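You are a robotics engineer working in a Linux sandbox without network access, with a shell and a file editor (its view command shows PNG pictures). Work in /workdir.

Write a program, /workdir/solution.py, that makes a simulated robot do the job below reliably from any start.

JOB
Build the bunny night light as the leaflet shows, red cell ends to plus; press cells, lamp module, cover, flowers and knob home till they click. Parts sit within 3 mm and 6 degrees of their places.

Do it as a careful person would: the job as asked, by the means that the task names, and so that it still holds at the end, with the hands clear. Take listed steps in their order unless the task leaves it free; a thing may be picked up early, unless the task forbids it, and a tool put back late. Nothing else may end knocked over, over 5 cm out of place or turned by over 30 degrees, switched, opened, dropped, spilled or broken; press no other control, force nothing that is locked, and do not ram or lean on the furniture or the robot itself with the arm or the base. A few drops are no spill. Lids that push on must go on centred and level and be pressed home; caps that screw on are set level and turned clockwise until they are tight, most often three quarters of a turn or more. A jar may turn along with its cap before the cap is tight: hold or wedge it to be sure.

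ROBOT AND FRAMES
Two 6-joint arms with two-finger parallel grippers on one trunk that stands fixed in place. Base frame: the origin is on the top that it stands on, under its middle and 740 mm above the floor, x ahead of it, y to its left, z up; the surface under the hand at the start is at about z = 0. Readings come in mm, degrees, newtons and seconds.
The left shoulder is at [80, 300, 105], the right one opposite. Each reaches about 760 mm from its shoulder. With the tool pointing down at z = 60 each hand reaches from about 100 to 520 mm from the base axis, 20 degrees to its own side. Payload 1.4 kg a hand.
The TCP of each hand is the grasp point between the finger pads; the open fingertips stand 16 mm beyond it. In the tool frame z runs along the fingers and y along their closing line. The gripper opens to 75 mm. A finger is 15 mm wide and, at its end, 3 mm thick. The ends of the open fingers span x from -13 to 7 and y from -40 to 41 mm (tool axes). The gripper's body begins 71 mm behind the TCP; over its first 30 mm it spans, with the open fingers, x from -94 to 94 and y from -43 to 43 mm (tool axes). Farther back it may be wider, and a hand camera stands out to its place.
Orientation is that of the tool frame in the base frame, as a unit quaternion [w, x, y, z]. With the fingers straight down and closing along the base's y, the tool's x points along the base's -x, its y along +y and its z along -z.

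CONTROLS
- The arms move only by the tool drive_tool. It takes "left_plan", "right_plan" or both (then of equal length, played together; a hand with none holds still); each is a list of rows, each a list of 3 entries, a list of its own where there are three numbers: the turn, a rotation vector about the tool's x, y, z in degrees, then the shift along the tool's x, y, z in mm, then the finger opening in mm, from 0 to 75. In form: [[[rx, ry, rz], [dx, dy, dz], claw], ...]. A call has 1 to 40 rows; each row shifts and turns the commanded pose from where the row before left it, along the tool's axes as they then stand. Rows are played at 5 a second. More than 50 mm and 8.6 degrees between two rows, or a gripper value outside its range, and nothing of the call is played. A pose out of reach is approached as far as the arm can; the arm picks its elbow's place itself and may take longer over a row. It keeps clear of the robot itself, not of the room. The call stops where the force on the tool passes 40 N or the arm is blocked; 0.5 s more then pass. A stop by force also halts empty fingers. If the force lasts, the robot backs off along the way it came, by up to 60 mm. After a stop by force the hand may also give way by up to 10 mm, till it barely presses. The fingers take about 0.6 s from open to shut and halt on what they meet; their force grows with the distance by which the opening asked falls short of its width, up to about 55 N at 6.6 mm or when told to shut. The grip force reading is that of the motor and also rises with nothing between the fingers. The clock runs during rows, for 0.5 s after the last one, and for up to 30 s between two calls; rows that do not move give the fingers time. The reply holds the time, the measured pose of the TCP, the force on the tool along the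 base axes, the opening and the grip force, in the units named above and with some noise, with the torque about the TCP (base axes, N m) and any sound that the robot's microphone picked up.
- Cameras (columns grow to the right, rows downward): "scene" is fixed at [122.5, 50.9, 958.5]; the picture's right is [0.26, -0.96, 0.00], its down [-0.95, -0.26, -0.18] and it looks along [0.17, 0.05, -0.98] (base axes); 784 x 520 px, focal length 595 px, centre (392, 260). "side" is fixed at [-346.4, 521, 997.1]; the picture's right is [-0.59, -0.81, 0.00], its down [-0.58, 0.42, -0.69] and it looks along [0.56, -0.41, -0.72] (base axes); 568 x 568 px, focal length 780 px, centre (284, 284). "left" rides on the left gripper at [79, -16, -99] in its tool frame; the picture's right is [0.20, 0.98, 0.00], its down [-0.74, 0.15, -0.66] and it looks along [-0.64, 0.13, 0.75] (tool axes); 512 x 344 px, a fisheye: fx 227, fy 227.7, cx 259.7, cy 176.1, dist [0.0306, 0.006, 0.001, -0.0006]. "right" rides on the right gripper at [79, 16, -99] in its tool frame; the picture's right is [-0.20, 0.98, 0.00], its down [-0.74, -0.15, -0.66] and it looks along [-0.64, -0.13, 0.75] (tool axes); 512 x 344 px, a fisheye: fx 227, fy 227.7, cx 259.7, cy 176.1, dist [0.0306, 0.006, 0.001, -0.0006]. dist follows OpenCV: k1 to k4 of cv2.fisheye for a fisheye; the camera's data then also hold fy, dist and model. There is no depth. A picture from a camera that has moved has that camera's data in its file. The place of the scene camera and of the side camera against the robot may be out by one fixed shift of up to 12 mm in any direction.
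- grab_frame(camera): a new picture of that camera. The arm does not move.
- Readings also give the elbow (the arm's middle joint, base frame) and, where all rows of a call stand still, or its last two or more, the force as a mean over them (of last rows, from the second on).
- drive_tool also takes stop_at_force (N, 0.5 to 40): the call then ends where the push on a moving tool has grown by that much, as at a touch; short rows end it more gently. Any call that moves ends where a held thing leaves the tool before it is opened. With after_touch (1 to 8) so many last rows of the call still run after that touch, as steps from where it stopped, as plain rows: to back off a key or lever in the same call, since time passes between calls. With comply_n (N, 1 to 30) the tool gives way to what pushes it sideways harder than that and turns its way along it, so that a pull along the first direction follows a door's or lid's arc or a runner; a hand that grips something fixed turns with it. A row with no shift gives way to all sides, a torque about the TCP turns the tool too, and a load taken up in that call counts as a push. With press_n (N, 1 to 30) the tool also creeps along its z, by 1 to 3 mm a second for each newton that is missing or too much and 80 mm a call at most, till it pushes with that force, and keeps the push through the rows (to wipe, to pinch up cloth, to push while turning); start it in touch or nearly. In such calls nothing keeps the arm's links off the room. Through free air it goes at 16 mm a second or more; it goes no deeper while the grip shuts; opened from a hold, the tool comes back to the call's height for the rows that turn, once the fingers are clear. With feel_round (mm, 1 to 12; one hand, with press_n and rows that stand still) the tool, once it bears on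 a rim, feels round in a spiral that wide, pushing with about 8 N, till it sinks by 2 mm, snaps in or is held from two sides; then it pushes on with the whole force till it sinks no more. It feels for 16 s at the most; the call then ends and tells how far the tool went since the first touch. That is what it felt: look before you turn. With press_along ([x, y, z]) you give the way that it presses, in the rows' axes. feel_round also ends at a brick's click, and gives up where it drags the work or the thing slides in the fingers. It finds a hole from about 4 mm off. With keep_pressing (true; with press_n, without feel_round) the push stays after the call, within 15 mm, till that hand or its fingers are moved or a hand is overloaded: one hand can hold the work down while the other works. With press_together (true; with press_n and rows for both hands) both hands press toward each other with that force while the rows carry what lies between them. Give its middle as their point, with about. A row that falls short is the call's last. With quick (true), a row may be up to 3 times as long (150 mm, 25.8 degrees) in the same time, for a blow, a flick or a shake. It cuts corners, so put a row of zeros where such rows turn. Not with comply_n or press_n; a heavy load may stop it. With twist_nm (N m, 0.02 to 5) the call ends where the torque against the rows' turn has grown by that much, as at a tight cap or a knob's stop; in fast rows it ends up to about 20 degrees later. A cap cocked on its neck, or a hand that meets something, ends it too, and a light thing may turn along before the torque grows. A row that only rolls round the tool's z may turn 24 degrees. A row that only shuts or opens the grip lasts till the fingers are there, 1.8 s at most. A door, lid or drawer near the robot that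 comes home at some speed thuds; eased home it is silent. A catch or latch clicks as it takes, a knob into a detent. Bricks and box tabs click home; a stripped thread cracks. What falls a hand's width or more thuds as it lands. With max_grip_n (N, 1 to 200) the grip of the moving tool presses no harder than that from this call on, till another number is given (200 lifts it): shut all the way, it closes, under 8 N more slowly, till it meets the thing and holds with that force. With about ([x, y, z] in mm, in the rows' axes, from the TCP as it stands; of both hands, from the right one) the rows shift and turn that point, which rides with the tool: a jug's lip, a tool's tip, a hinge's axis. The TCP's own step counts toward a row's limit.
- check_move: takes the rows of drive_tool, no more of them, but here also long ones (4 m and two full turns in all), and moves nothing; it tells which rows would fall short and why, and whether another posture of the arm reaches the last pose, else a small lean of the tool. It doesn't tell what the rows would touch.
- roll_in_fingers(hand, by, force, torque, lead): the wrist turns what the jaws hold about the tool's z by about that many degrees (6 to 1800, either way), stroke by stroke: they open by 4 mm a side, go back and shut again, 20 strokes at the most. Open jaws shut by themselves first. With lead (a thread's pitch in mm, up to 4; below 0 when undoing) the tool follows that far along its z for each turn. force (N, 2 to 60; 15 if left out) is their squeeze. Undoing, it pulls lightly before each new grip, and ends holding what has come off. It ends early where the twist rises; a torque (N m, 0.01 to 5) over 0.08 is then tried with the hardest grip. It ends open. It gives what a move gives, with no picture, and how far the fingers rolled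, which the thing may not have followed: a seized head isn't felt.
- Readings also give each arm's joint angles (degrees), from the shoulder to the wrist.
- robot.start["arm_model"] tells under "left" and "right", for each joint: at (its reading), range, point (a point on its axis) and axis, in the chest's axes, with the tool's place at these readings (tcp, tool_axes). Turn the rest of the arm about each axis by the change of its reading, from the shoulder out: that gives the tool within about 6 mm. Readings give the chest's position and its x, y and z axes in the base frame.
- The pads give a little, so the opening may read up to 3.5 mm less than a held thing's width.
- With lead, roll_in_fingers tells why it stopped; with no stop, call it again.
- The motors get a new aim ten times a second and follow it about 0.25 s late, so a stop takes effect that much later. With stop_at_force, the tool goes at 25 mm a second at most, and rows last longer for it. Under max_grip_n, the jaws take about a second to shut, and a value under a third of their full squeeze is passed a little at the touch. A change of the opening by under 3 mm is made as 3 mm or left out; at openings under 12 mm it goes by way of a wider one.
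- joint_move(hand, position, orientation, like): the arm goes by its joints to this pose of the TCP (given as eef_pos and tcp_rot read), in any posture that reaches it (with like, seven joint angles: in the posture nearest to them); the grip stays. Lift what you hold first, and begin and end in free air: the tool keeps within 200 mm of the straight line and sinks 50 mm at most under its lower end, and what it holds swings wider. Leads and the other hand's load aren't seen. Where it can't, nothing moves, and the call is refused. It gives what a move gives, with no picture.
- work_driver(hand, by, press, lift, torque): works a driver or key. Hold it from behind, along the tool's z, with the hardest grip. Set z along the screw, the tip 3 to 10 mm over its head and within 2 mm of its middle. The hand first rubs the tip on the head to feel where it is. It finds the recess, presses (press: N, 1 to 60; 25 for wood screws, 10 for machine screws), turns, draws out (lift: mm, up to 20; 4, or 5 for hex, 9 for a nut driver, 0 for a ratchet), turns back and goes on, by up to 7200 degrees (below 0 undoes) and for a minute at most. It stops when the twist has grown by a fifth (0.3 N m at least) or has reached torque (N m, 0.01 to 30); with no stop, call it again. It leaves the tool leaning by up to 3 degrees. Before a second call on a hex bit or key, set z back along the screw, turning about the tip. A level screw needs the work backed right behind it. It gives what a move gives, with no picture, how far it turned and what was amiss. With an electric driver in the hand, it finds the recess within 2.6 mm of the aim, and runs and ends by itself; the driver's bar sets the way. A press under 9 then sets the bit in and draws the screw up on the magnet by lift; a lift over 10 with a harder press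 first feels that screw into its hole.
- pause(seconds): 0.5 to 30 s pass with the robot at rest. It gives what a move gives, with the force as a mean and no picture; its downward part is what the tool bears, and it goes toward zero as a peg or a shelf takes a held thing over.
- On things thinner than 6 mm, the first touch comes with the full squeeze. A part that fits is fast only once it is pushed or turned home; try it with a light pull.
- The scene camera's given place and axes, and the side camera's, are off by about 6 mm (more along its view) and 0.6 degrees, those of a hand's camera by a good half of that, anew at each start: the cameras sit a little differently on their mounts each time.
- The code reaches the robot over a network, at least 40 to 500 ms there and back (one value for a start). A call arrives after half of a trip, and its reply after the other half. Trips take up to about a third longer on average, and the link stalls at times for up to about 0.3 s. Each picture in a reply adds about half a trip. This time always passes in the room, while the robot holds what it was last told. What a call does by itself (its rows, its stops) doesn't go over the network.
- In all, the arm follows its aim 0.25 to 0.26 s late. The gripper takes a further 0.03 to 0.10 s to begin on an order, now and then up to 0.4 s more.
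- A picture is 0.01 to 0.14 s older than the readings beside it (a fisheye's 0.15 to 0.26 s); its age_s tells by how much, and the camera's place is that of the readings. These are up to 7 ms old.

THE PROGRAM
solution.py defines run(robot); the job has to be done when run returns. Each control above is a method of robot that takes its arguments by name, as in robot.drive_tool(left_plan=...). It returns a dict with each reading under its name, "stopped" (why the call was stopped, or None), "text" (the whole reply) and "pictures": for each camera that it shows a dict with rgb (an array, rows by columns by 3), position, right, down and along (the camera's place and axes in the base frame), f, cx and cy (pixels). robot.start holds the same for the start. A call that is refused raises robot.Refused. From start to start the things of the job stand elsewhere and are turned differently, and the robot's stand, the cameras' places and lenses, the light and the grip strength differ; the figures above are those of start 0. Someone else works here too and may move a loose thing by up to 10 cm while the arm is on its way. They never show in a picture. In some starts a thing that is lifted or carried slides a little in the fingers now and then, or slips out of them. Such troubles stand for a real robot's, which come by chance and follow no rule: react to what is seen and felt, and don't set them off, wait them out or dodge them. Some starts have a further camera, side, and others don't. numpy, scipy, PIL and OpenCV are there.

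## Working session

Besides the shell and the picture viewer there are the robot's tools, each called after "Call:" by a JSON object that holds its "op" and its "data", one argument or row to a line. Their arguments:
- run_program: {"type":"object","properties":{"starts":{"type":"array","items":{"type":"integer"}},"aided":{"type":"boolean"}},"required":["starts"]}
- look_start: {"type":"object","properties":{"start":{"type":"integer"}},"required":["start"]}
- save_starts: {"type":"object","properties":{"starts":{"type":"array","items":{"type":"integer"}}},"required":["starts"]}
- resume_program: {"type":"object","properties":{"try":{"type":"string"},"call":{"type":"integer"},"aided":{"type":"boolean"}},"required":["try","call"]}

Start 0 reads:
t: 0.0
left_eef_pos: [397.3, 294.8, 107.2]
left_tcp_rot: [-0.008, 0.0, 1.0, -0.004]
left_force: [-0.2, 0.0, -0.3]
left_moment: [0.0, 0.04, -0.02]
left_opening: 75.0
left_gripper_force: 0.1
left_joint angles: [0.6, 25.3, 0.0, 77.8, 77.8, 89.5, 0.5]
left_elbow: [192.8, 299.1, 344.2]
right_eef_pos: [396.4, -295.7, 119.3]
right_tcp_rot: [-0.017, 0.0, 1.0, 0.003]
right_force: [-0.8, -0.1, 0.6]
right_moment: [-0.02, 0.02, 0.0]
right_opening: 75.0
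right_gripper_force: 0.1
right_joint angles: [0.5, 26.3, 0.0, 73.8, 81.9, 89.6, 0.5]
right_elbow: [197.1, -299.1, 341.8]
chest position: [-0.1, 0.2, 104.8]
chest axes: [[1.0, 0.0, 0.0], [0.0, 1.0, 0.0], [0.0, 0.0, 1.0]]
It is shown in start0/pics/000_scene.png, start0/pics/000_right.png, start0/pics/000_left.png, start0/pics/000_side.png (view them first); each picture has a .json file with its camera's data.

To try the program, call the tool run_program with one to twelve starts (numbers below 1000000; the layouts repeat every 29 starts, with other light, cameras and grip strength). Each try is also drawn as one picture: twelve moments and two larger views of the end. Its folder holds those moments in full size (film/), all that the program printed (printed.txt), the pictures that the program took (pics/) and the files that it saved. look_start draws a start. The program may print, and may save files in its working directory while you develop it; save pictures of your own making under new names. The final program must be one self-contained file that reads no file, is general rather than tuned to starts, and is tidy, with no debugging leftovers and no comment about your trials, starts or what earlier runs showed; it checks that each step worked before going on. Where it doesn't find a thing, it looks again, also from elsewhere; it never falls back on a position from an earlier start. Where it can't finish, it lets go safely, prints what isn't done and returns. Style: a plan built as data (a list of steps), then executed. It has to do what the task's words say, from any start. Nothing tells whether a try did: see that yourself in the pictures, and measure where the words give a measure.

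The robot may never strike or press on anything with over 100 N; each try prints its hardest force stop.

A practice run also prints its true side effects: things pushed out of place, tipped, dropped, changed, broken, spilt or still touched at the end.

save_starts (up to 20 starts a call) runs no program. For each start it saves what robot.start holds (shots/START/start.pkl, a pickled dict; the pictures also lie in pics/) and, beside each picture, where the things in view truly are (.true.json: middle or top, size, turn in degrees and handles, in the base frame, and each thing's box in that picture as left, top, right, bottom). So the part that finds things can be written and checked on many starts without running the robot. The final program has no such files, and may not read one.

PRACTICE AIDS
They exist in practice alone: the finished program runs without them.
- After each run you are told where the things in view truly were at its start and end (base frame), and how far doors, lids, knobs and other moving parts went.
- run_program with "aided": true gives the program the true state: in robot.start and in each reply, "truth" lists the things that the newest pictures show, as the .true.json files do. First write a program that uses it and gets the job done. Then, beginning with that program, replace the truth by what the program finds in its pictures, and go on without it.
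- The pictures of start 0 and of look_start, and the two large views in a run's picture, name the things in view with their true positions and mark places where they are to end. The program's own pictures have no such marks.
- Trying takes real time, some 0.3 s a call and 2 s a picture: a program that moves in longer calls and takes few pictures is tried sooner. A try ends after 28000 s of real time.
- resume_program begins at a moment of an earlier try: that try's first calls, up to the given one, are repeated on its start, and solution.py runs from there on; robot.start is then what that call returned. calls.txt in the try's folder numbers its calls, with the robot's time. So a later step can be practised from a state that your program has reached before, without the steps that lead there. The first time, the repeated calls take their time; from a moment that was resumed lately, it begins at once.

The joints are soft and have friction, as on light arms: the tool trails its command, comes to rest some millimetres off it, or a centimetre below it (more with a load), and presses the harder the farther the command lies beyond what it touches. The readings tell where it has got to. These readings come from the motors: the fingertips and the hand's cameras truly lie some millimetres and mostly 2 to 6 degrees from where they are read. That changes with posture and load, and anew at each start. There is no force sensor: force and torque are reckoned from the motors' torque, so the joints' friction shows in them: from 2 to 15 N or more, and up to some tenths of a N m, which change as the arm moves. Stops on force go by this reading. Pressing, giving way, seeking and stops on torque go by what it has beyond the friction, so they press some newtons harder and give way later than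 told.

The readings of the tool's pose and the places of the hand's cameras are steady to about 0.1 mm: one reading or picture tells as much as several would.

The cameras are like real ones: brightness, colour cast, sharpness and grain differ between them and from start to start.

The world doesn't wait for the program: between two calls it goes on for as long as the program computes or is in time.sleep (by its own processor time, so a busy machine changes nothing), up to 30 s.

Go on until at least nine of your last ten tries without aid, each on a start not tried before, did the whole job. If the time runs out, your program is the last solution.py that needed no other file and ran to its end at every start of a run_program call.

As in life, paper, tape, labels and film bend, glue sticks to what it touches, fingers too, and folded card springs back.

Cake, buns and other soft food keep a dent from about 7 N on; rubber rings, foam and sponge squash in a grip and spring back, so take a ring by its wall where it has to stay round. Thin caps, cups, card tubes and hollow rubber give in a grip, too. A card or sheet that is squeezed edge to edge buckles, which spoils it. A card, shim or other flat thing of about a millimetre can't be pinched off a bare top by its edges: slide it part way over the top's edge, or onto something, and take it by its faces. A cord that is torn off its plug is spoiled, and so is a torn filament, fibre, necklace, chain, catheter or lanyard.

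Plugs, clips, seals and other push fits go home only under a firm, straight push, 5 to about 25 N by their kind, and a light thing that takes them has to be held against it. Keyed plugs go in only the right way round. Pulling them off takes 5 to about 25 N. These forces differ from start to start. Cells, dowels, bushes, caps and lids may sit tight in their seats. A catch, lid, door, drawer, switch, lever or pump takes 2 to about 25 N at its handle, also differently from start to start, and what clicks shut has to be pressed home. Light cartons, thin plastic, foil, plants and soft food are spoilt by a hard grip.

```bash
cd /workdir; ls -laR . | head -50; cat start0/pics/*.json | head -150; nproc; free -g; python3 -c "import cv2, scipy, numpy; print(cv2.__version__, scipy.__version__, numpy.__version__)"
```

```text
.:
total 16
drwxr-xr-x  4 agent agent 4096 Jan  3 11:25 .
drwxr-xr-x 22 root  root  4096 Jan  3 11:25 ..
drwxr-xr-x  2 agent agent 4096 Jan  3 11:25 pics
drwxr-xr-x  3 agent agent 4096 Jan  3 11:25 start0

./pics:
total 8
drwxr-xr-x 2 agent agent 4096 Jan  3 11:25 .
drwxr-xr-x 4 agent agent 4096 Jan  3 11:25 ..

./start0:
total 12
drwxr-xr-x 3 agent agent 4096 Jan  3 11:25 .
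drwxr-xr-x 4 agent agent 4096 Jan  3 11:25 ..
drwxr-xr-x 2 agent agent 4096 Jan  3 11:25 pics

./start0/pics:
total 1732
drwxr-xr-x 2 agent agent   4096 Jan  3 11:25 .
drwxr-xr-x 3 agent agent   4096 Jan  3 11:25 ..
-rw-r--r-- 1 agent agent    270 Jan  1  1970 000_left.json
-rw-r--r-- 1 agent agent 230686 Jan  1  1970 000_left.png
-rw-r--r-- 1 agent agent    270 Jan  1  1970 000_right.json
-rw-r--r-- 1 agent agent 276841 Jan  1  1970 000_right.png
-rw-r--r-- 1 agent agent    193 Jan  1  1970 000_scene.json
-rw-r--r-- 1 agent agent 700881 Jan  1  1970 000_scene.png
-rw-r--r-- 1 agent agent    195 Jan  1  1970 000_side.json
-rw-r--r-- 1 agent agent 529958 Jan  1  1970 000_side.png
{"position": [319.3, 278.1, 208.6], "right": [-0.2032, 0.9791, -0.0051], "down": [0.7485, 0.1587, 0.6439], "along": [0.6312, 0.1271, -0.7652], "f": 227.0, "cx": 259.7, "cy": 176.1, "fy": 227.7, "dist": [0.0306, 0.006, 0.001, -0.0006], "model": "fisheye", "age_s": 0.204}{"position": [320.2, -280.3, 222.3], "right": [0.2036, 0.979, -0.0007], "down": [0.7608, -0.1578, 0.6294], "along": [0.6161, -0.1286, -0.777], "f": 227.0, "cx": 259.7, "cy": 176.1, "fy": 227.7, "dist": [0.0306, 0.006, 0.001, -0.0006], "model": "fisheye", "age_s": 0.207}{"position": [122.5, 50.9, 958.5], "right": [0.2646, -0.9644, 0.0], "down": [-0.9493, -0.2605, -0.176], "along": [0.1697, 0.0466, -0.9844], "f": 594.8, "cx": 392.0, "cy": 260.0, "age_s": 0.081}{"position": [-346.4, 521.0, 997.1], "right": [-0.591, -0.8067, 0.0], "down": [-0.5802, 0.425, -0.6948], "along": [0.5605, -0.4106, -0.7192], "f": 780.3, "cx": 284.0, "cy": 284.0, "age_s": 0.099}2
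               total        used        free      shared  buff/cache   available
Mem:               3           0           3           0           0           3
Swap:              0           0           0
4.12.0 1.16.1 2.3.5
```

View /workdir/start0/pics/000_scene.png

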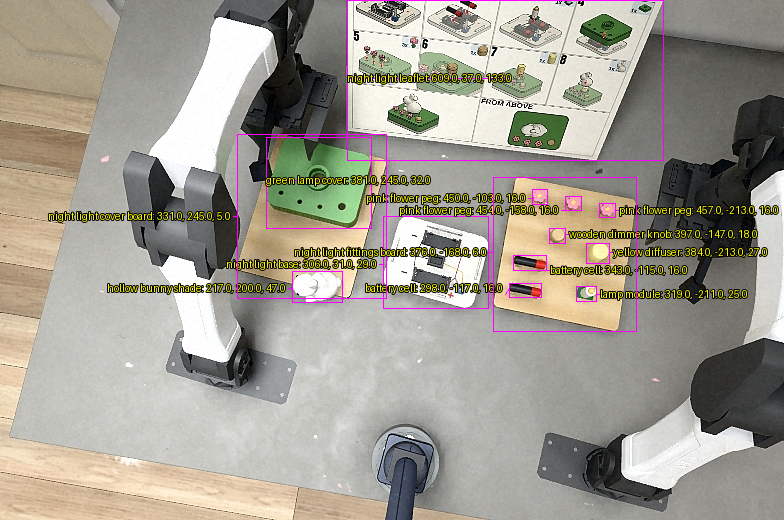

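View /workdir/start0/pics/000_right.png

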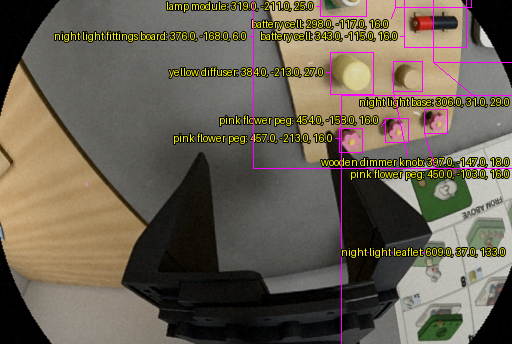

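View /workdir/start0/pics/000_left.png

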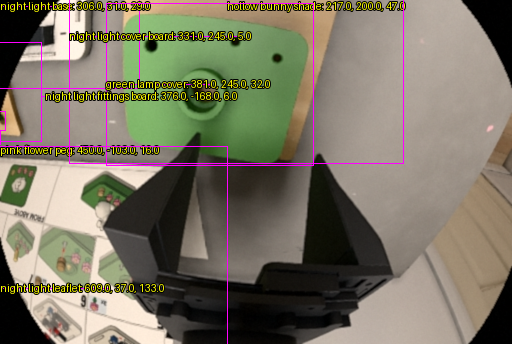

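View /workdir/start0/pics/000_side.png

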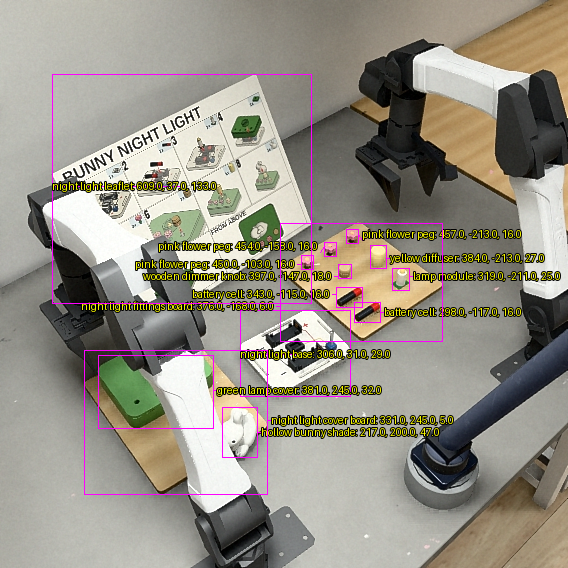

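Call:
{"op": "save_starts", "data": {
  "starts": [0,1,2,3,4,5,6,7,8,9,10,11,12,13,14,15,16,17,18,19]
}}

```text
shots/0: start.pkl, pics/000_scene.true.json, pics/000_right.true.json, pics/000_left.true.json, pics/000_side.true.json
shots/1: start.pkl, pics/000_scene.true.json, pics/000_right.true.json, pics/000_left.true.json, pics/000_side.true.json
shots/2: start.pkl, pics/000_scene.true.json, pics/000_right.true.json, pics/000_left.true.json, pics/000_side.true.json
shots/3: start.pkl, pics/000_scene.true.json, pics/000_right.true.json, pics/000_left.true.json, pics/000_side.true.json
shots/4: start.pkl, pics/000_scene.true.json, pics/000_right.true.json, pics/000_left.true.json, pics/000_side.true.json
shots/5: start.pkl, pics/000_scene.true.json, pics/000_right.true.json, pics/000_left.true.json, pics/000_side.true.json
shots/6: start.pkl, pics/000_scene.true.json, pics/000_right.true.json, pics/000_left.true.json, pics/000_side.true.json
shots/7: start.pkl, pics/000_scene.true.json, pics/000_right.true.json, pics/000_left.true.json, pics/000_side.true.json
shots/8: start.pkl, pics/000_scene.true.json, pics/000_right.true.json, pics/000_left.true.json, pics/000_side.true.json
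shots/9: start.pkl, pics/000_scene.true.json, pics/000_right.true.json, pics/000_left.true.json, pics/000_side.true.json
shots/10: start.pkl, pics/000_scene.true.json, pics/000_right.true.json, pics/000_left.true.json, pics/000_side.true.json
shots/11: start.pkl, pics/000_scene.true.json, pics/000_right.true.json, pics/000_left.true.json, pics/000_side.true.json
shots/12: start.pkl, pics/000_scene.true.json, pics/000_right.true.json, pics/000_left.true.json, pics/000_side.true.json
shots/13: start.pkl, pics/000_scene.true.json, pics/000_right.true.json, pics/000_left.true.json, pics/000_side.true.json
shots/14: start.pkl, pics/000_scene.true.json, pics/000_right.true.json, pics/000_left.true.json, pics/000_side.true.json
shots/15: start.pkl, pics/000_scene.true.json, pics/000_right.true.json, pics/000_left.true.json, pics/000_side.true.json
shots/16: start.pkl, pics/000_scene.true.json, pics/000_right.true.json, pics/000_left.true.json, pics/000_side.true.json
shots/17: start.pkl, pics/000_scene.true.json, pics/000_right.true.json, pics/000_left.true.json, pics/000_side.true.json
shots/18: start.pkl, pics/000_scene.true.json, pics/000_right.true.json, pics/000_left.true.json, pics/000_side.true.json
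shots/19: start.pkl, pics/000_scene.true.json, pics/000_right.true.json, pics/000_left.true.json, pics/000_side.true.json
```

Call:
{"op": "save_starts", "data": {
  "starts": [20,21,22,23,24,25,26,27,28]
}}

```text
shots/20: start.pkl, pics/000_scene.true.json, pics/000_right.true.json, pics/000_left.true.json, pics/000_side.true.json
shots/21: start.pkl, pics/000_scene.true.json, pics/000_right.true.json, pics/000_left.true.json, pics/000_side.true.json
shots/22: start.pkl, pics/000_scene.true.json, pics/000_right.true.json, pics/000_left.true.json, pics/000_side.true.json
shots/23: start.pkl, pics/000_scene.true.json, pics/000_right.true.json, pics/000_left.true.json, pics/000_side.true.json
shots/24: start.pkl, pics/000_scene.true.json, pics/000_right.true.json, pics/000_left.true.json, pics/000_side.true.json
shots/25: start.pkl, pics/000_scene.true.json, pics/000_right.true.json, pics/000_left.true.json, pics/000_side.true.json
shots/26: start.pkl, pics/000_scene.true.json, pics/000_right.true.json, pics/000_left.true.json, pics/000_side.true.json
shots/27: start.pkl, pics/000_scene.true.json, pics/000_right.true.json, pics/000_left.true.json, pics/000_side.true.json
shots/28: start.pkl, pics/000_scene.true.json, pics/000_right.true.json, pics/000_left.true.json, pics/000_side.true.json
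```

```bash
cd /workdir; ls shots/0 shots/0/pics; cat shots/0/pics/000_scene.true.json; echo; python3 -c "
import pickle
d=pickle.load(open('shots/0/start.pkl','rb'))
for k,v in d.items():
    if k=='pictures':
        for c,p in v.items(): print(c,{a:(b.shape if a=='rgb' else b) for a,b in p.items()})
    else: print(k,repr(v))
"
```

```text
shots/0:
pics
start.pkl

shots/0/pics:
000_left.json
000_left.png
000_left.true.json
000_right.json
000_right.png
000_right.true.json
000_scene.json
000_scene.png
000_scene.true.json
000_side.json
000_side.png
000_side.true.json
{"time_s": 0.0, "things": [{"name": "night light base", "centre": [306.0, 31.0, 29.0], "size": [150.0, 120.0, 58.0], "yaw": -91.0, "tilt": 0, "foot_top_z": [0.0, 58.0], "box": [383, 216, 488, 308]}, {"name": "yellow diffuser", "centre": [384.0, -213.0, 27.0], "size": [26.0, 26.0, 35.0], "yaw": -85.0, "tilt": 0, "foot_top_z": [9.0, 44.0], "box": [586, 243, 609, 263]}, {"name": "hollow bunny shade", "centre": [217.0, 200.0, 47.0], "size": [75.0, 45.0, 77.0], "yaw": -71.0, "tilt": 0, "foot_top_z": [9.0, 86.0], "box": [292, 271, 342, 302]}, {"name": "battery cell", "centre": [298.0, -117.0, 16.0], "size": [50.0, 14.0, 14.0], "yaw": -87.0, "tilt": 0, "foot_top_z": [9.0, 23.0], "box": [509, 283, 541, 297]}, {"name": "battery cell", "centre": [343.0, -115.0, 16.0], "size": [50.0, 14.0, 14.0], "yaw": -87.0, "tilt": 0, "foot_top_z": [9.0, 23.0], "box": [513, 255, 546, 270]}, {"name": "lamp module", "centre": [319.0, -211.0, 25.0], "size": [26.0, 19.0, 46.0], "yaw": -87.0, "tilt": 0, "foot_top_z": [2.0, 48.0], "box": [576, 286, 596, 301]}, {"name": "green lamp cover", "centre": [381.0, 245.0, 32.0], "size": [148.0, 118.0, 46.0], "yaw": -89.0, "tilt": 0, "foot_top_z": [9.0, 55.0], "box": [266, 137, 371, 228]}, {"name":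 "wooden dimmer knob", "centre": [397.0, -147.0, 18.0], "size": [22.0, 22.0, 17.0], "yaw": -87.0, "tilt": 0, "foot_top_z": [9.0, 26.0], "box": [549, 228, 565, 243]}, {"name": "pink flower peg", "centre": [450.0, -103.0, 16.0], "size": [22.0, 22.0, 26.0], "yaw": -87.0, "tilt": 0, "foot_top_z": [3.0, 29.0], "box": [532, 189, 547, 204]}, {"name": "pink flower peg", "centre": [454.0, -158.0, 16.0], "size": [22.0, 22.0, 26.0], "yaw": -87.0, "tilt": 0, "foot_top_z": [3.0, 29.0], "box": [565, 196, 581, 210]}, {"name": "pink flower peg", "centre": [457.0, -213.0, 16.0], "size": [22.0, 22.0, 26.0], "yaw": -87.0, "tilt": 0, "foot_top_z": [3.0, 29.0], "box": [599, 203, 615, 217]}, {"name": "night light cover board", "centre": [331.0, 245.0, 5.0], "size": [190.0, 240.0, 9.0], "yaw": -89.0, "tilt": 0, "foot_top_z": [0.0, 9.0], "box": [237, 134, 386, 298]}, {"name": "night light fittings board", "centre": [376.0, -168.0, 6.0], "size": [200.0, 220.0, 12.0], "yaw": -87.0, "tilt": 0, "foot_top_z": [0.0, 12.0], "box": [493, 177, 636, 331]}, {"name": "night light leaflet", "centre": [609.0, 37.0, 133.0], "size": [420.0, 193.0, 265.0], "yaw": -82.0, "tilt": 0, "foot_top_z": [0.0, 265.0], "box": [347, 0, 663, 160]}]}
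stopped None
text 't: 0.0\nleft_eef_pos: [397.3, 294.8, 107.2]\nleft_tcp_rot: [-0.008, 0.0, 1.0, -0.004]\nleft_force: [-0.2, 0.0, -0.3]\nleft_moment: [0.0, 0.04, -0.02]\nleft_opening: 75.0\nleft_gripper_force: 0.1\nleft_joint angles: [0.6, 25.3, 0.0, 77.8, 77.8, 89.5, 0.5]\nleft_elbow: [192.8, 299.1, 344.2]\nright_eef_pos: [396.4, -295.7, 119.3]\nright_tcp_rot: [-0.017, 0.0, 1.0, 0.003]\nright_force: [-0.8, -0.1, 0.6]\nright_moment: [-0.02, 0.02, 0.0]\nright_opening: 75.0\nright_gripper_force: 0.1\nright_joint angles: [0.5, 26.3, 0.0, 73.8, 81.9, 89.6, 0.5]\nright_elbow: [197.1, -299.1, 341.8]\nchest position: [-0.1, 0.2, 104.8]\nchest axes: [[1.0, 0.0, 0.0], [0.0, 1.0, 0.0], [0.0, 0.0, 1.0]]'
t 0.0
left_eef_pos [397.3, 294.8, 107.2]
left_tcp_rot [-0.008, 0.0, 1.0, -0.004]
left_force [-0.2, 0.0, -0.3]
left_moment [0.0, 0.04, -0.02]
left_opening 75.0
left_gripper_force 0.1
left_joint angles [0.6, 25.3, 0.0, 77.8, 77.8, 89.5, 0.5]
left_elbow [192.8, 299.1, 344.2]
right_eef_pos [396.4, -295.7, 119.3]
right_tcp_rot [-0.017, 0.0, 1.0, 0.003]
right_force [-0.8, -0.1, 0.6]
right_moment [-0.02, 0.02, 0.0]
right_opening 75.0
right_gripper_force 0.1
right_joint angles [0.5, 26.3, 0.0, 73.8, 81.9, 89.6, 0.5]
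right_elbow [197.1, -299.1, 341.8]
chest position [-0.1, 0.2, 104.8]
chest axes [[1.0, 0.0, 0.0], [0.0, 1.0, 0.0], [0.0, 0.0, 1.0]]
scene {'position': array([122.5,  50.9, 958.5]), 'right': array([ 0.2646, -0.9644,  0.    ]), 'down': array([-0.9493, -0.2605, -0.176 ]), 'along': array([ 0.1697,  0.0466, -0.9844]), 'f': 594.8, 'cx': 392.0, 'cy': 260.0, 'age_s': 0.081, 'rgb': (520, 784, 3)}
right {'position': array([ 320.2, -280.3,  222.3]), 'right': array([ 2.036e-01,  9.790e-01, -7.000e-04]), 'down': array([ 0.7608, -0.1578,  0.6294]), 'along': array([ 0.6161, -0.1286, -0.777 ]), 'f': 227.0, 'cx': 259.7, 'cy': 176.1, 'fy': 227.7, 'dist': array([ 0.0306,  0.006 ,  0.001 , -0.0006]), 'model': 'fisheye', 'age_s': 0.207, 'rgb': (344, 512, 3)}
left {'position': array([319.3, 278.1, 208.6]), 'right': array([-0.2032,  0.9791, -0.0051]), 'down': array([0.7485, 0.1587, 0.6439]), 'along': array([ 0.6312,  0.1271, -0.7652]), 'f': 227.0, 'cx': 259.7, 'cy': 176.1, 'fy': 227.7, 'dist': array([ 0.0306,  0.006 ,  0.001 , -0.0006]), 'model': 'fisheye', 'age_s': 0.204, 'rgb': (344, 512, 3)}
side {'position': array([-346.4,  521. ,  997.1]), 'right': array([-0.591 , -0.8067,  0.    ]), 'down': array([-0.5802,  0.425 , -0.6948]), 'along': array([ 0.5605, -0.4106, -0.7192]), 'f': 780.3, 'cx': 284.0, 'cy': 284.0, 'age_s': 0.099, 'rgb': (568, 568, 3)}
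arm_model {'left': {'at': [0.55, 25.3, 0.0, 77.78, 77.81, 89.51, 0.53], 'range': [[-148.0, 173.0], [-88.0, 118.0], [0.0, 0.0], [2.0, 175.0], [-88.0, 88.0], [2.0, 178.0], [-118.0, 118.0]], 'point': [[60.0, 300.0, -40.9], [80.0, 299.8, 0.0], [80.0, 299.8, 0.0], [192.8, 298.7, 238.7], [445.0, 296.2, 241.7], [483.4, 295.9, 167.1], [443.3, 296.0, 132.4]], 'axis': [[0.0, 0.0, -1.0], [0.0097, 1.0, 0.0], [0.0, 0.0, 0.0], [0.0097, 1.0, 0.0], [0.0097, 1.0, 0.0], [0.9998, -0.0097, -0.0157], [0.0158, 0.0083, 0.9998]], 'slides': [False, False, False, False, False, False, False], 'tcp': [397.3, 294.9, 2.1], 'tool_axes': [[-0.9999, 0.0004, 0.0158], [0.0003, 1.0, -0.0083], [-0.0158, -0.0083, -0.9998]]}, 'right': {'at': [0.5, 26.33, 0.0, 73.78, 81.9, 89.6, 0.55], 'range': [[-148.0, 173.0], [-88.0, 118.0], [0.0, 0.0], [2.0, 175.0], [-88.0, 88.0], [2.0, 178.0], [-118.0, 118.0]], 'point': [[60.0, -300.0, -40.9], [80.0, -299.8, 0.0], [80.0, -299.8, 0.0], [197.1, -298.8, 236.7], [448.8, -296.6, 252.7], [485.7, -296.3, 177.4], [445.0, -296.4, 143.5]], 'axis': [[0.0, 0.0, 1.0], [-0.0088, 1.0, 0.0], [0.0, 0.0, 0.0], [-0.0088, 1.0, 0.0], [-0.0088, 1.0, 0.0], [-0.9994, -0.0088, 0.035], [-0.035, 0.0066, -0.9994]], 'slides': [False, False, False, False, False, False, False], 'tcp': [396.4, -295.5, 14.1], 'tool_axes': [[-0.9994, 0.0007, 0.035], [0.001, 1.0, 0.0066], [-0.035, 0.0066, -0.9994]]}}
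```

```bash
cd /workdir; mkdir -p dev; cat > dev/mont.py <<'E'
import pickle,numpy as np,cv2,json
from PIL import Image
for s in range(29):
    d=pickle.load(open(f'shots/{s}/start.pkl','rb'))
    t=json.load(open(f'shots/{s}/pics/000_scene.true.json'))['things']
    print(s,list(d['pictures']),d['pictures']['scene']['rgb'].shape,d['pictures']['scene']['position'],d['pictures']['scene']['f'],d['pictures']['left']['rgb'].shape,d['pictures']['left']['f'],d['left_eef_pos'],d['right_eef_pos'])
    print('   ',' | '.join(f"{x['name'].split()[-2][:3]}{x['name'].split()[-1][:4]} {x['centre'][0]:.0f},{x['centre'][1]:.0f},{x['centre'][2]:.0f} {x['yaw']:.0f}" for x in t))
ims=[pickle.load(open(f'shots/{s}/start.pkl','rb'))['pictures']['scene']['rgb'] for s in range(29)]
for k in range(5):
    r=[cv2.resize(i,(784,520)) for i in ims[k*6:k*6+6]]
    while len(r)<6:r.append(r[0]*0)
    Image.fromarray(np.vstack([np.hstack(r[0:2]),np.hstack(r[2:4]),np.hstack(r[4:6])])).save(f'dev/m{k}.png')
E
python3 dev/mont.py
```

```text
0 ['scene', 'right', 'left', 'side'] (520, 784, 3) [122.5  50.9 958.5] 594.8 (344, 512, 3) 227.0 [397.3, 294.8, 107.2] [396.4, -295.7, 119.3]
    ligbase 306,31,29 -91 | yeldiff 384,-213,27 -85 | bunshad 217,200,47 -71 | batcell 298,-117,16 -87 | batcell 343,-115,16 -87 | lammodu 319,-211,25 -87 | lamcove 381,245,32 -89 | dimknob 397,-147,18 -87 | flopeg 450,-103,16 -87 | flopeg 454,-158,16 -87 | flopeg 457,-213,16 -87 | covboar 331,245,5 -89 | fitboar 376,-168,6 -87 | ligleaf 609,37,133 -82
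1 ['scene', 'right', 'left', 'side'] (520, 784, 3) [ 73.4  16.8 966.7] 595.0 (344, 512, 3) 227.0 [396.0, 295.2, 120.0] [397.2, -295.4, 126.2]
    ligbase 300,64,29 -92 | yeldiff 355,-188,27 -86 | bunshad 245,249,47 56 | batcell 272,-90,16 -88 | batcell 317,-89,16 -88 | lammodu 290,-185,25 -88 | lamcove 395,299,32 -91 | dimknob 370,-122,18 -88 | flopeg 425,-80,16 -88 | flopeg 426,-135,16 -88 | flopeg 428,-190,16 -88 | covboar 345,300,5 -91 | fitboar 349,-143,6 -88 | ligleaf 621,69,133 -87
2 ['scene', 'right', 'left', 'side'] (520, 784, 3) [114.7 226.8 929.8] 636.7 (344, 512, 3) 227.0 [398.8, 294.5, 119.9] [397.6, -295.7, 118.2]
    ligbase 309,2,29 -96 | yeldiff 370,-274,27 -87 | bunshad 267,140,47 -154 | batcell 288,-176,16 -88 | batcell 333,-175,16 -88 | lammodu 305,-271,25 -88 | lamcove 417,204,32 -90 | dimknob 386,-209,18 -88 | flopeg 440,-167,16 -88 | flopeg 442,-222,16 -88 | flopeg 443,-277,16 -88 | fitboar 364,-229,6 -88 | covboar 367,204,5 -90 | ligleaf 633,84,133 -81
3 ['scene', 'right', 'left', 'side'] (520, 784, 3) [-57.3  12.9 934.2] 714.3 (344, 512, 3) 227.0 [397.1, 295.4, 118.6] [396.3, -295.1, 118.5]
    ligbase 284,-41,29 -95 | yeldiff 306,-297,27 -96 | bunshad 277,241,47 63 | batcell 241,-186,16 -98 | batcell 286,-193,16 -98 | lammodu 242,-282,25 -98 | lamcove 400,151,32 -100 | dimknob 332,-235,18 -98 | flopeg 393,-203,16 -98 | flopeg 386,-258,16 -98 | flopeg 378,-312,16 -98 | fitboar 308,-251,6 -98 | covboar 350,160,5 -100 | ligleaf 601,-130,133 -100
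4 ['scene', 'right', 'left', 'side'] (520, 784, 3) [130.3 -78.2 990.5] 641.7 (344, 512, 3) 227.0 [396.7, 295.1, 104.9] [396.7, -295.2, 118.3]
    ligbase 333,78,29 -94 | yeldiff 367,-181,27 -91 | bunshad 287,230,47 -41 | batcell 292,-77,16 -93 | batcell 336,-79,16 -93 | lammodu 302,-173,25 -93 | lamcove 482,384,30 -1 | dimknob 387,-117,18 -93 | flopeg 445,-79,16 -93 | flopeg 442,-134,16 -93 | flopeg 439,-189,16 -93 | covboar 398,306,5 -89 | fitboar 364,-136,6 -93 | ligleaf 648,-5,133 -86
5 ['scene', 'right', 'left', 'side'] (520, 784, 3) [ -42.6 -109.  1292.9] 714.3 (344, 512, 3) 227.0 [395.7, 295.0, 112.8] [395.7, -294.6, 119.2]
    ligbase 287,31,29 -87 | yeldiff 345,-217,27 -91 | bunshad 177,149,38 169 | batcell 271,-113,16 -93 | batcell 316,-115,16 -93 | lammodu 281,-209,25 -93 | lamcove 374,236,32 -88 | dimknob 366,-153,18 -93 | flopeg 424,-116,16 -93 | flopeg 421,-171,16 -93 | flopeg 418,-226,16 -93 | covboar 324,235,5 -88 | fitboar 343,-172,6 -93 | ligleaf 589,13,133 -85
6 ['scene', 'right', 'left', 'side'] (520, 784, 3) [ 1.000e-01 -1.540e+01  9.816e+02] 667.0 (344, 512, 3) 227.0 [397.5, 294.9, 122.7] [305.5, -295.7, 123.5]
    ligbase 302,78,29 -128 | yeldiff 174,-158,27 -126 | bunshad 312,249,43 160 | batcell 173,-30,16 -128 | batcell 208,-58,16 -128 | lammodu 126,-114,25 -128 | lamcove 514,185,32 -131 | dimknob 228,-118,18 -128 | flopeg 296,-121,16 -128 | flopeg 262,-164,16 -128 | flopeg 228,-207,16 -128 | covboar 477,218,5 -131 | fitboar 198,-120,6 -128 | ligleaf 533,-137,133 -126
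7 ['scene', 'right', 'left', 'side'] (520, 784, 3) [135.8 -27.5 952.6] 574.5 (344, 512, 3) 227.0 [393.8, 294.9, 115.2] [397.2, -295.1, 119.0]
    ligbase 260,7,29 105 | yeldiff 387,-229,27 -81 | bunshad 273,186,47 101 | batcell 296,-139,16 -83 | batcell 340,-134,16 -83 | lammodu 322,-232,25 -83 | lamcove 385,254,32 -83 | dimknob 396,-163,18 -83 | flopeg 447,-116,16 -83 | flopeg 453,-171,16 -83 | flopeg 460,-226,16 -83 | covboar 336,248,5 -83 | fitboar 377,-185,6 -83 | ligleaf 628,36,133 -90
8 ['scene', 'right', 'left', 'side'] (520, 784, 3) [ -38.6 -101.6  961. ] 714.3 (344, 512, 3) 227.0 [395.7, 295.1, 112.1] [396.5, -295.5, 118.3]
    ligbase 239,96,29 -97 | yeldiff 296,-161,27 -85 | bunshad 235,368,47 91 | batcell 210,-66,16 -87 | batcell 255,-63,16 -87 | lammodu 231,-160,25 -87 | lamcove 349,354,32 -80 | dimknob 309,-95,18 -87 | flopeg 362,-52,16 -87 | flopeg 366,-106,16 -87 | flopeg 369,-161,16 -87 | covboar 290,318,5 -91 | ligleaf 582,166,133 -92 | fitboar 288,-116,6 -87
9 ['scene', 'right', 'left', 'side'] (520, 784, 3) [-45.4  -3.5 907. ] 714.3 (344, 512, 3) 227.0 [395.1, 295.0, 112.9] [397.4, -295.3, 119.0]
    ligbase 293,50,29 -81 | yeldiff 360,-199,27 -85 | bunshad 258,243,47 -83 | batcell 274,-104,16 -86 | batcell 319,-101,16 -86 | lammodu 295,-198,25 -86 | lamcove 396,243,32 97 | dimknob 373,-133,18 -86 | flopeg 427,-89,16 -86 | flopeg 430,-144,16 -86 | flopeg 434,-199,16 -86 | covboar 341,276,5 -88 | fitboar 353,-154,6 -86 | ligleaf 588,-4,133 -87
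10 ['scene', 'right', 'left', 'side'] (520, 784, 3) [ 64.6  26.2 960. ] 714.3 (344, 512, 3) 227.0 [395.5, 294.8, 117.7] [394.7, -295.4, 124.1]
    ligbase 378,32,29 -27 | yeldiff 351,-235,27 -90 | bunshad 307,302,47 69 | batcell 275,-132,16 -92 | batcell 320,-133,16 -92 | lammodu 286,-227,25 -92 | lamcove 423,304,32 87 | dimknob 371,-170,18 -92 | flopeg 428,-132,16 -92 | flopeg 426,-187,16 -92 | flopeg 424,-242,16 -92 | covboar 358,248,5 -91 | fitboar 348,-189,6 -92 | ligleaf 639,137,133 -90
11 ['scene', 'right', 'left', 'side'] (520, 784, 3) [ -49.7 -146.1  997.3] 640.0 (344, 512, 3) 227.0 [395.8, 295.6, 111.7] [396.0, -295.2, 118.5]
    ligbase 245,104,29 -92 | yeldiff 287,-162,27 -92 | bunshad 157,248,44 174 | batcell 213,-57,16 -94 | batcell 258,-59,16 -94 | lammodu 222,-152,25 -94 | lamcove 380,413,30 -1 | dimknob 308,-98,18 -94 | flopeg 366,-61,16 -94 | flopeg 363,-116,16 -94 | flopeg 359,-171,16 -94 | covboar 313,319,5 -98 | fitboar 285,-116,6 -94 | ligleaf 567,113,133 -94
12 ['scene', 'right', 'left', 'side'] (520, 784, 3) [108.2  11.1 972.6] 690.9 (344, 512, 3) 227.0 [396.8, 295.0, 112.5] [396.6, -296.0, 118.8]
    ligbase 299,8,29 -91 | yeldiff 340,-257,27 -89 | bunshad 415,314,47 -66 | batcell 262,-156,16 -91 | batcell 306,-157,16 -91 | lammodu 275,-251,25 -91 | lamcove 401,167,32 1 | dimknob 358,-193,18 -91 | flopeg 415,-154,16 -91 | flopeg 414,-209,16 -91 | flopeg 413,-263,16 -91 | covboar 355,221,5 -87 | fitboar 336,-212,6 -91 | ligleaf 619,4,133 -89
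13 ['scene', 'right', 'left', 'side'] (520, 784, 3) [ 201.9  -35.5 1067.3] 707.4 (344, 512, 3) 227.0 [392.5, 294.7, 114.0] [397.5, -295.4, 118.6]
    ligbase 308,-14,29 -94 | yeldiff 342,-287,27 -92 | bunshad 268,351,19 17 | batcell 269,-183,16 -93 | batcell 314,-185,16 -93 | lammodu 278,-278,25 -93 | lamcove 288,142,32 -180 | dimknob 363,-223,18 -93 | flopeg 422,-187,16 -93 | flopeg 418,-242,16 -93 | flopeg 415,-297,16 -93 | fitboar 340,-242,6 -93 | covboar 372,187,5 -87 | ligleaf 627,-161,133 -91
14 ['scene', 'right', 'left', 'side'] (520, 784, 3) [-21.8 -73.2 944.9] 714.3 (344, 512, 3) 227.0 [397.2, 295.2, 118.4] [396.0, -295.0, 118.7]
    ligbase 284,49,29 -91 | yeldiff 338,-229,27 -90 | bunshad 180,197,43 154 | batcell 262,-126,16 -92 | batcell 307,-128,16 -92 | lammodu 274,-222,25 -92 | lamcove 390,276,32 -79 | dimknob 358,-165,18 -92 | flopeg 415,-127,16 -92 | flopeg 413,-182,16 -92 | flopeg 411,-237,16 -92 | covboar 326,242,5 -91 | fitboar 335,-184,6 -92 | ligleaf 612,-21,133 -93
15 ['scene', 'right', 'left', 'side'] (520, 784, 3) [ 109.2 -105.8  961.5] 689.0 (344, 512, 3) 227.0 [397.8, 295.2, 111.5] [396.5, -295.4, 119.2]
    ligbase 326,57,29 -88 | yeldiff 388,-197,27 -87 | bunshad 281,298,47 43 | batcell 306,-99,16 -88 | batcell 350,-98,16 -88 | lammodu 323,-194,25 -88 | lamcove 444,256,32 -83 | dimknob 403,-131,18 -88 | flopeg 458,-90,16 -88 | flopeg 460,-145,16 -88 | flopeg 461,-200,16 -88 | covboar 367,258,5 -87 | fitboar 382,-152,6 -88 | ligleaf 649,-37,133 -83
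16 ['scene', 'right', 'left', 'side'] (520, 784, 3) [  72.3 -126.5  999.9] 714.3 (344, 512, 3) 227.0 [397.1, 294.9, 124.4] [394.4, -295.6, 124.5]
    ligbase 291,87,29 -92 | yeldiff 340,-168,27 -89 | bunshad 210,252,43 122 | batcell 262,-67,16 -91 | batcell 307,-67,16 -91 | lammodu 275,-162,25 -91 | lamcove 303,418,31 -83 | dimknob 358,-104,18 -91 | flopeg 415,-65,16 -91 | flopeg 414,-120,16 -91 | flopeg 413,-175,16 -91 | covboar 355,312,5 -91 | fitboar 336,-123,6 -91 | ligleaf 614,79,133 -85
17 ['scene', 'right', 'left', 'side'] (520, 784, 3) [ -4.5  70.9 921.6] 609.1 (344, 512, 3) 227.0 [395.9, 295.2, 113.1] [395.9, -295.5, 119.7]
    ligbase 255,57,29 -166 | yeldiff 390,-201,27 -88 | bunshad 307,206,47 112 | batcell 310,-101,16 -90 | batcell 355,-101,16 -90 | lammodu 325,-196,25 -90 | lamcove 403,272,32 -82 | dimknob 407,-136,18 -90 | flopeg 462,-96,16 -90 | flopeg 463,-151,16 -90 | flopeg 463,-206,16 -90 | covboar 354,265,5 -82 | fitboar 385,-156,6 -90 | ligleaf 644,53,133 -81
18 ['scene', 'right', 'left', 'side'] (520, 784, 3) [144.7 -68.9 980.7] 714.3 (344, 512, 3) 227.0 [397.2, 294.7, 112.6] [396.5, -295.1, 118.4]
    ligbase 271,1,29 171 | yeldiff 397,-247,27 -79 | bunshad 197,175,43 68 | batcell 302,-161,16 -80 | batcell 346,-154,16 -80 | lammodu 333,-252,25 -80 | lamcove 373,208,32 -30 | dimknob 403,-180,18 -80 | flopeg 452,-131,16 -80 | flopeg 461,-185,16 -80 | flopeg 470,-239,16 -80 | fitboar 385,-203,6 -80 | covboar 344,208,5 -86 | ligleaf 619,10,133 -87
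19 ['scene', 'right', 'left', 'side'] (520, 784, 3) [ 365.4 -228.7 1338. ] 714.3 (344, 512, 3) 227.0 [395.6, 295.7, 112.2] [396.7, -296.0, 118.4]
    ligbase 279,92,29 -80 | yeldiff 360,-148,27 -82 | bunshad 370,266,47 105 | batcell 269,-58,16 -83 | batcell 314,-53,16 -83 | lammodu 295,-150,25 -83 | lamcove 352,401,32 -94 | dimknob 369,-81,18 -83 | flopeg 420,-35,16 -83 | flopeg 427,-90,16 -83 | flopeg 433,-145,16 -83 | covboar 313,330,5 -85 | fitboar 350,-104,6 -83 | ligleaf 585,141,133 -91
20 ['scene', 'right', 'left', 'side'] (520, 784, 3) [ 255.4 -109.2 1017.4] 471.3 (344, 512, 3) 227.0 [391.6, 294.9, 114.4] [396.4, -295.7, 118.6]
    ligbase 265,111,29 -92 | yeldiff 325,-131,27 -87 | bunshad 243,369,47 65 | batcell 243,-33,16 -89 | batcell 288,-32,16 -89 | lammodu 260,-128,25 -89 | lamcove 375,414,32 -87 | dimknob 341,-66,18 -89 | flopeg 396,-24,16 -89 | flopeg 397,-79,16 -89 | flopeg 398,-134,16 -89 | covboar 329,344,5 -85 | fitboar 319,-86,6 -89 | ligleaf 595,56,133 -92
21 ['scene', 'right', 'left', 'side'] (520, 784, 3) [ 392.2  109.7 1068. ] 561.4 (344, 512, 3) 227.0 [393.0, 295.2, 116.4] [394.5, -294.9, 120.0]
    ligbase 302,151,29 -91 | yeldiff 385,-97,27 -81 | bunshad 211,298,45 154 | batcell 294,-7,16 -83 | batcell 339,-2,16 -83 | lammodu 320,-100,25 -83 | lamcove 357,488,31 -109 | dimknob 395,-31,18 -83 | flopeg 446,16,16 -83 | flopeg 452,-39,16 -83 | flopeg 458,-94,16 -83 | covboar 335,380,5 -83 | ligleaf 618,252,133 -86 | fitboar 375,-53,6 -83
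22 ['scene', 'right', 'left', 'side'] (520, 784, 3) [  98.5 -162.5  955.6] 658.5 (344, 512, 3) 227.0 [395.9, 295.2, 107.1] [398.0, -294.9, 123.0]
    ligbase 268,52,29 -69 | yeldiff 335,-230,27 -91 | bunshad 317,367,43 -90 | batcell 261,-126,16 -93 | batcell 306,-128,16 -93 | lammodu 271,-222,25 -93 | lamcove 414,247,32 -93 | dimknob 356,-166,18 -93 | flopeg 414,-129,16 -93 | flopeg 411,-184,16 -93 | flopeg 408,-238,16 -93 | covboar 364,249,5 -93 | fitboar 333,-185,6 -93 | ligleaf 614,-43,133 -91
23 ['scene', 'right', 'left', 'side'] (520, 784, 3) [296.   82.4 980.4] 584.1 (344, 512, 3) 227.0 [397.9, 295.3, 111.5] [397.0, -295.8, 118.7]
    ligbase 326,9,29 -97 | yeldiff 342,-247,27 -98 | bunshad 303,182,47 39 | batcell 280,-135,16 -100 | batcell 325,-142,16 -100 | lammodu 279,-231,25 -100 | lamcove 442,187,32 -97 | dimknob 370,-186,18 -100 | flopeg 432,-156,16 -100 | flopeg 422,-210,16 -100 | flopeg 413,-265,16 -100 | covboar 392,194,5 -97 | fitboar 345,-202,6 -100 | ligleaf 613,-21,133 -95
24 ['scene', 'right', 'left', 'side'] (520, 784, 3) [  -8.4  -64.9 1296.3] 714.3 (344, 512, 3) 227.0 [397.3, 295.1, 112.4] [396.8, -294.8, 118.6]
    ligbase 280,70,29 -96 | yeldiff 340,-176,27 -86 | bunshad 258,286,47 -57 | batcell 256,-80,16 -87 | batcell 301,-78,16 -87 | lammodu 275,-174,25 -87 | lamcove 375,301,32 -93 | dimknob 355,-110,18 -87 | flopeg 409,-68,16 -87 | flopeg 411,-123,16 -87 | flopeg 414,-178,16 -87 | covboar 325,304,5 -93 | fitboar 334,-131,6 -87 | ligleaf 611,53,133 -82
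25 ['scene', 'right', 'left', 'side'] (520, 784, 3) [ 394.   -29.1 1009.6] 546.5 (344, 512, 3) 227.0 [392.1, 295.2, 112.8] [395.9, -294.9, 118.7]
    ligbase 326,44,29 -112 | yeldiff 352,-215,27 -94 | bunshad 291,203,47 136 | batcell 283,-107,16 -96 | batcell 328,-112,16 -96 | lammodu 288,-203,25 -96 | lamcove 470,244,32 -99 | dimknob 376,-152,18 -96 | flopeg 436,-119,16 -96 | flopeg 430,-173,16 -96 | flopeg 424,-228,16 -96 | covboar 421,252,5 -99 | fitboar 352,-170,6 -96 | ligleaf 674,106,133 -94
26 ['scene', 'right', 'left', 'side'] (520, 784, 3) [  61.3   -9.  1022.8] 674.3 (344, 512, 3) 227.0 [397.2, 295.2, 116.8] [396.1, -295.5, 119.3]
    ligbase 242,35,29 -92 | yeldiff 275,-225,27 -90 | bunshad 194,213,47 74 | batcell 199,-122,16 -92 | batcell 244,-124,16 -92 | lammodu 211,-218,25 -92 | lamcove 358,323,32 136 | dimknob 295,-161,18 -92 | flopeg 352,-123,16 -92 | flopeg 350,-178,16 -92 | flopeg 348,-233,16 -92 | covboar 315,237,5 -99 | fitboar 272,-180,6 -92 | ligleaf 581,89,133 -90
27 ['scene', 'right', 'left', 'side'] (520, 784, 3) [160.1 223.1 960.1] 714.3 (344, 512, 3) 227.0 [396.8, 294.8, 113.1] [396.5, -295.7, 118.9]
    ligbase 324,-67,29 -95 | yeldiff 346,-335,27 -93 | bunshad 307,65,47 142 | batcell 275,-228,16 -95 | batcell 320,-232,16 -95 | lammodu 282,-324,25 -95 | lamcove 454,128,32 -94 | dimknob 368,-271,18 -95 | flopeg 428,-236,16 -95 | flopeg 423,-291,16 -95 | flopeg 418,-346,16 -95 | fitboar 345,-289,6 -95 | covboar 404,131,5 -94 | ligleaf 652,-156,133 -93
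28 ['scene', 'right', 'left', 'side'] (520, 784, 3) [ 169.8 -242.6  952. ] 714.3 (344, 512, 3) 227.0 [397.7, 294.4, 115.1] [397.4, -295.6, 118.8]
    ligbase 281,95,29 -84 | yeldiff 352,-152,27 -84 | bunshad 184,237,45 77 | batcell 265,-58,16 -86 | batcell 310,-55,16 -86 | lammodu 287,-151,25 -86 | lamcove 331,338,32 60 | dimknob 365,-86,18 -86 | flopeg 418,-43,16 -86 | flopeg 421,-97,16 -86 | flopeg 425,-152,16 -86 | covboar 300,308,5 -72 | fitboar 344,-108,6 -86 | ligleaf 599,49,133 -78
```

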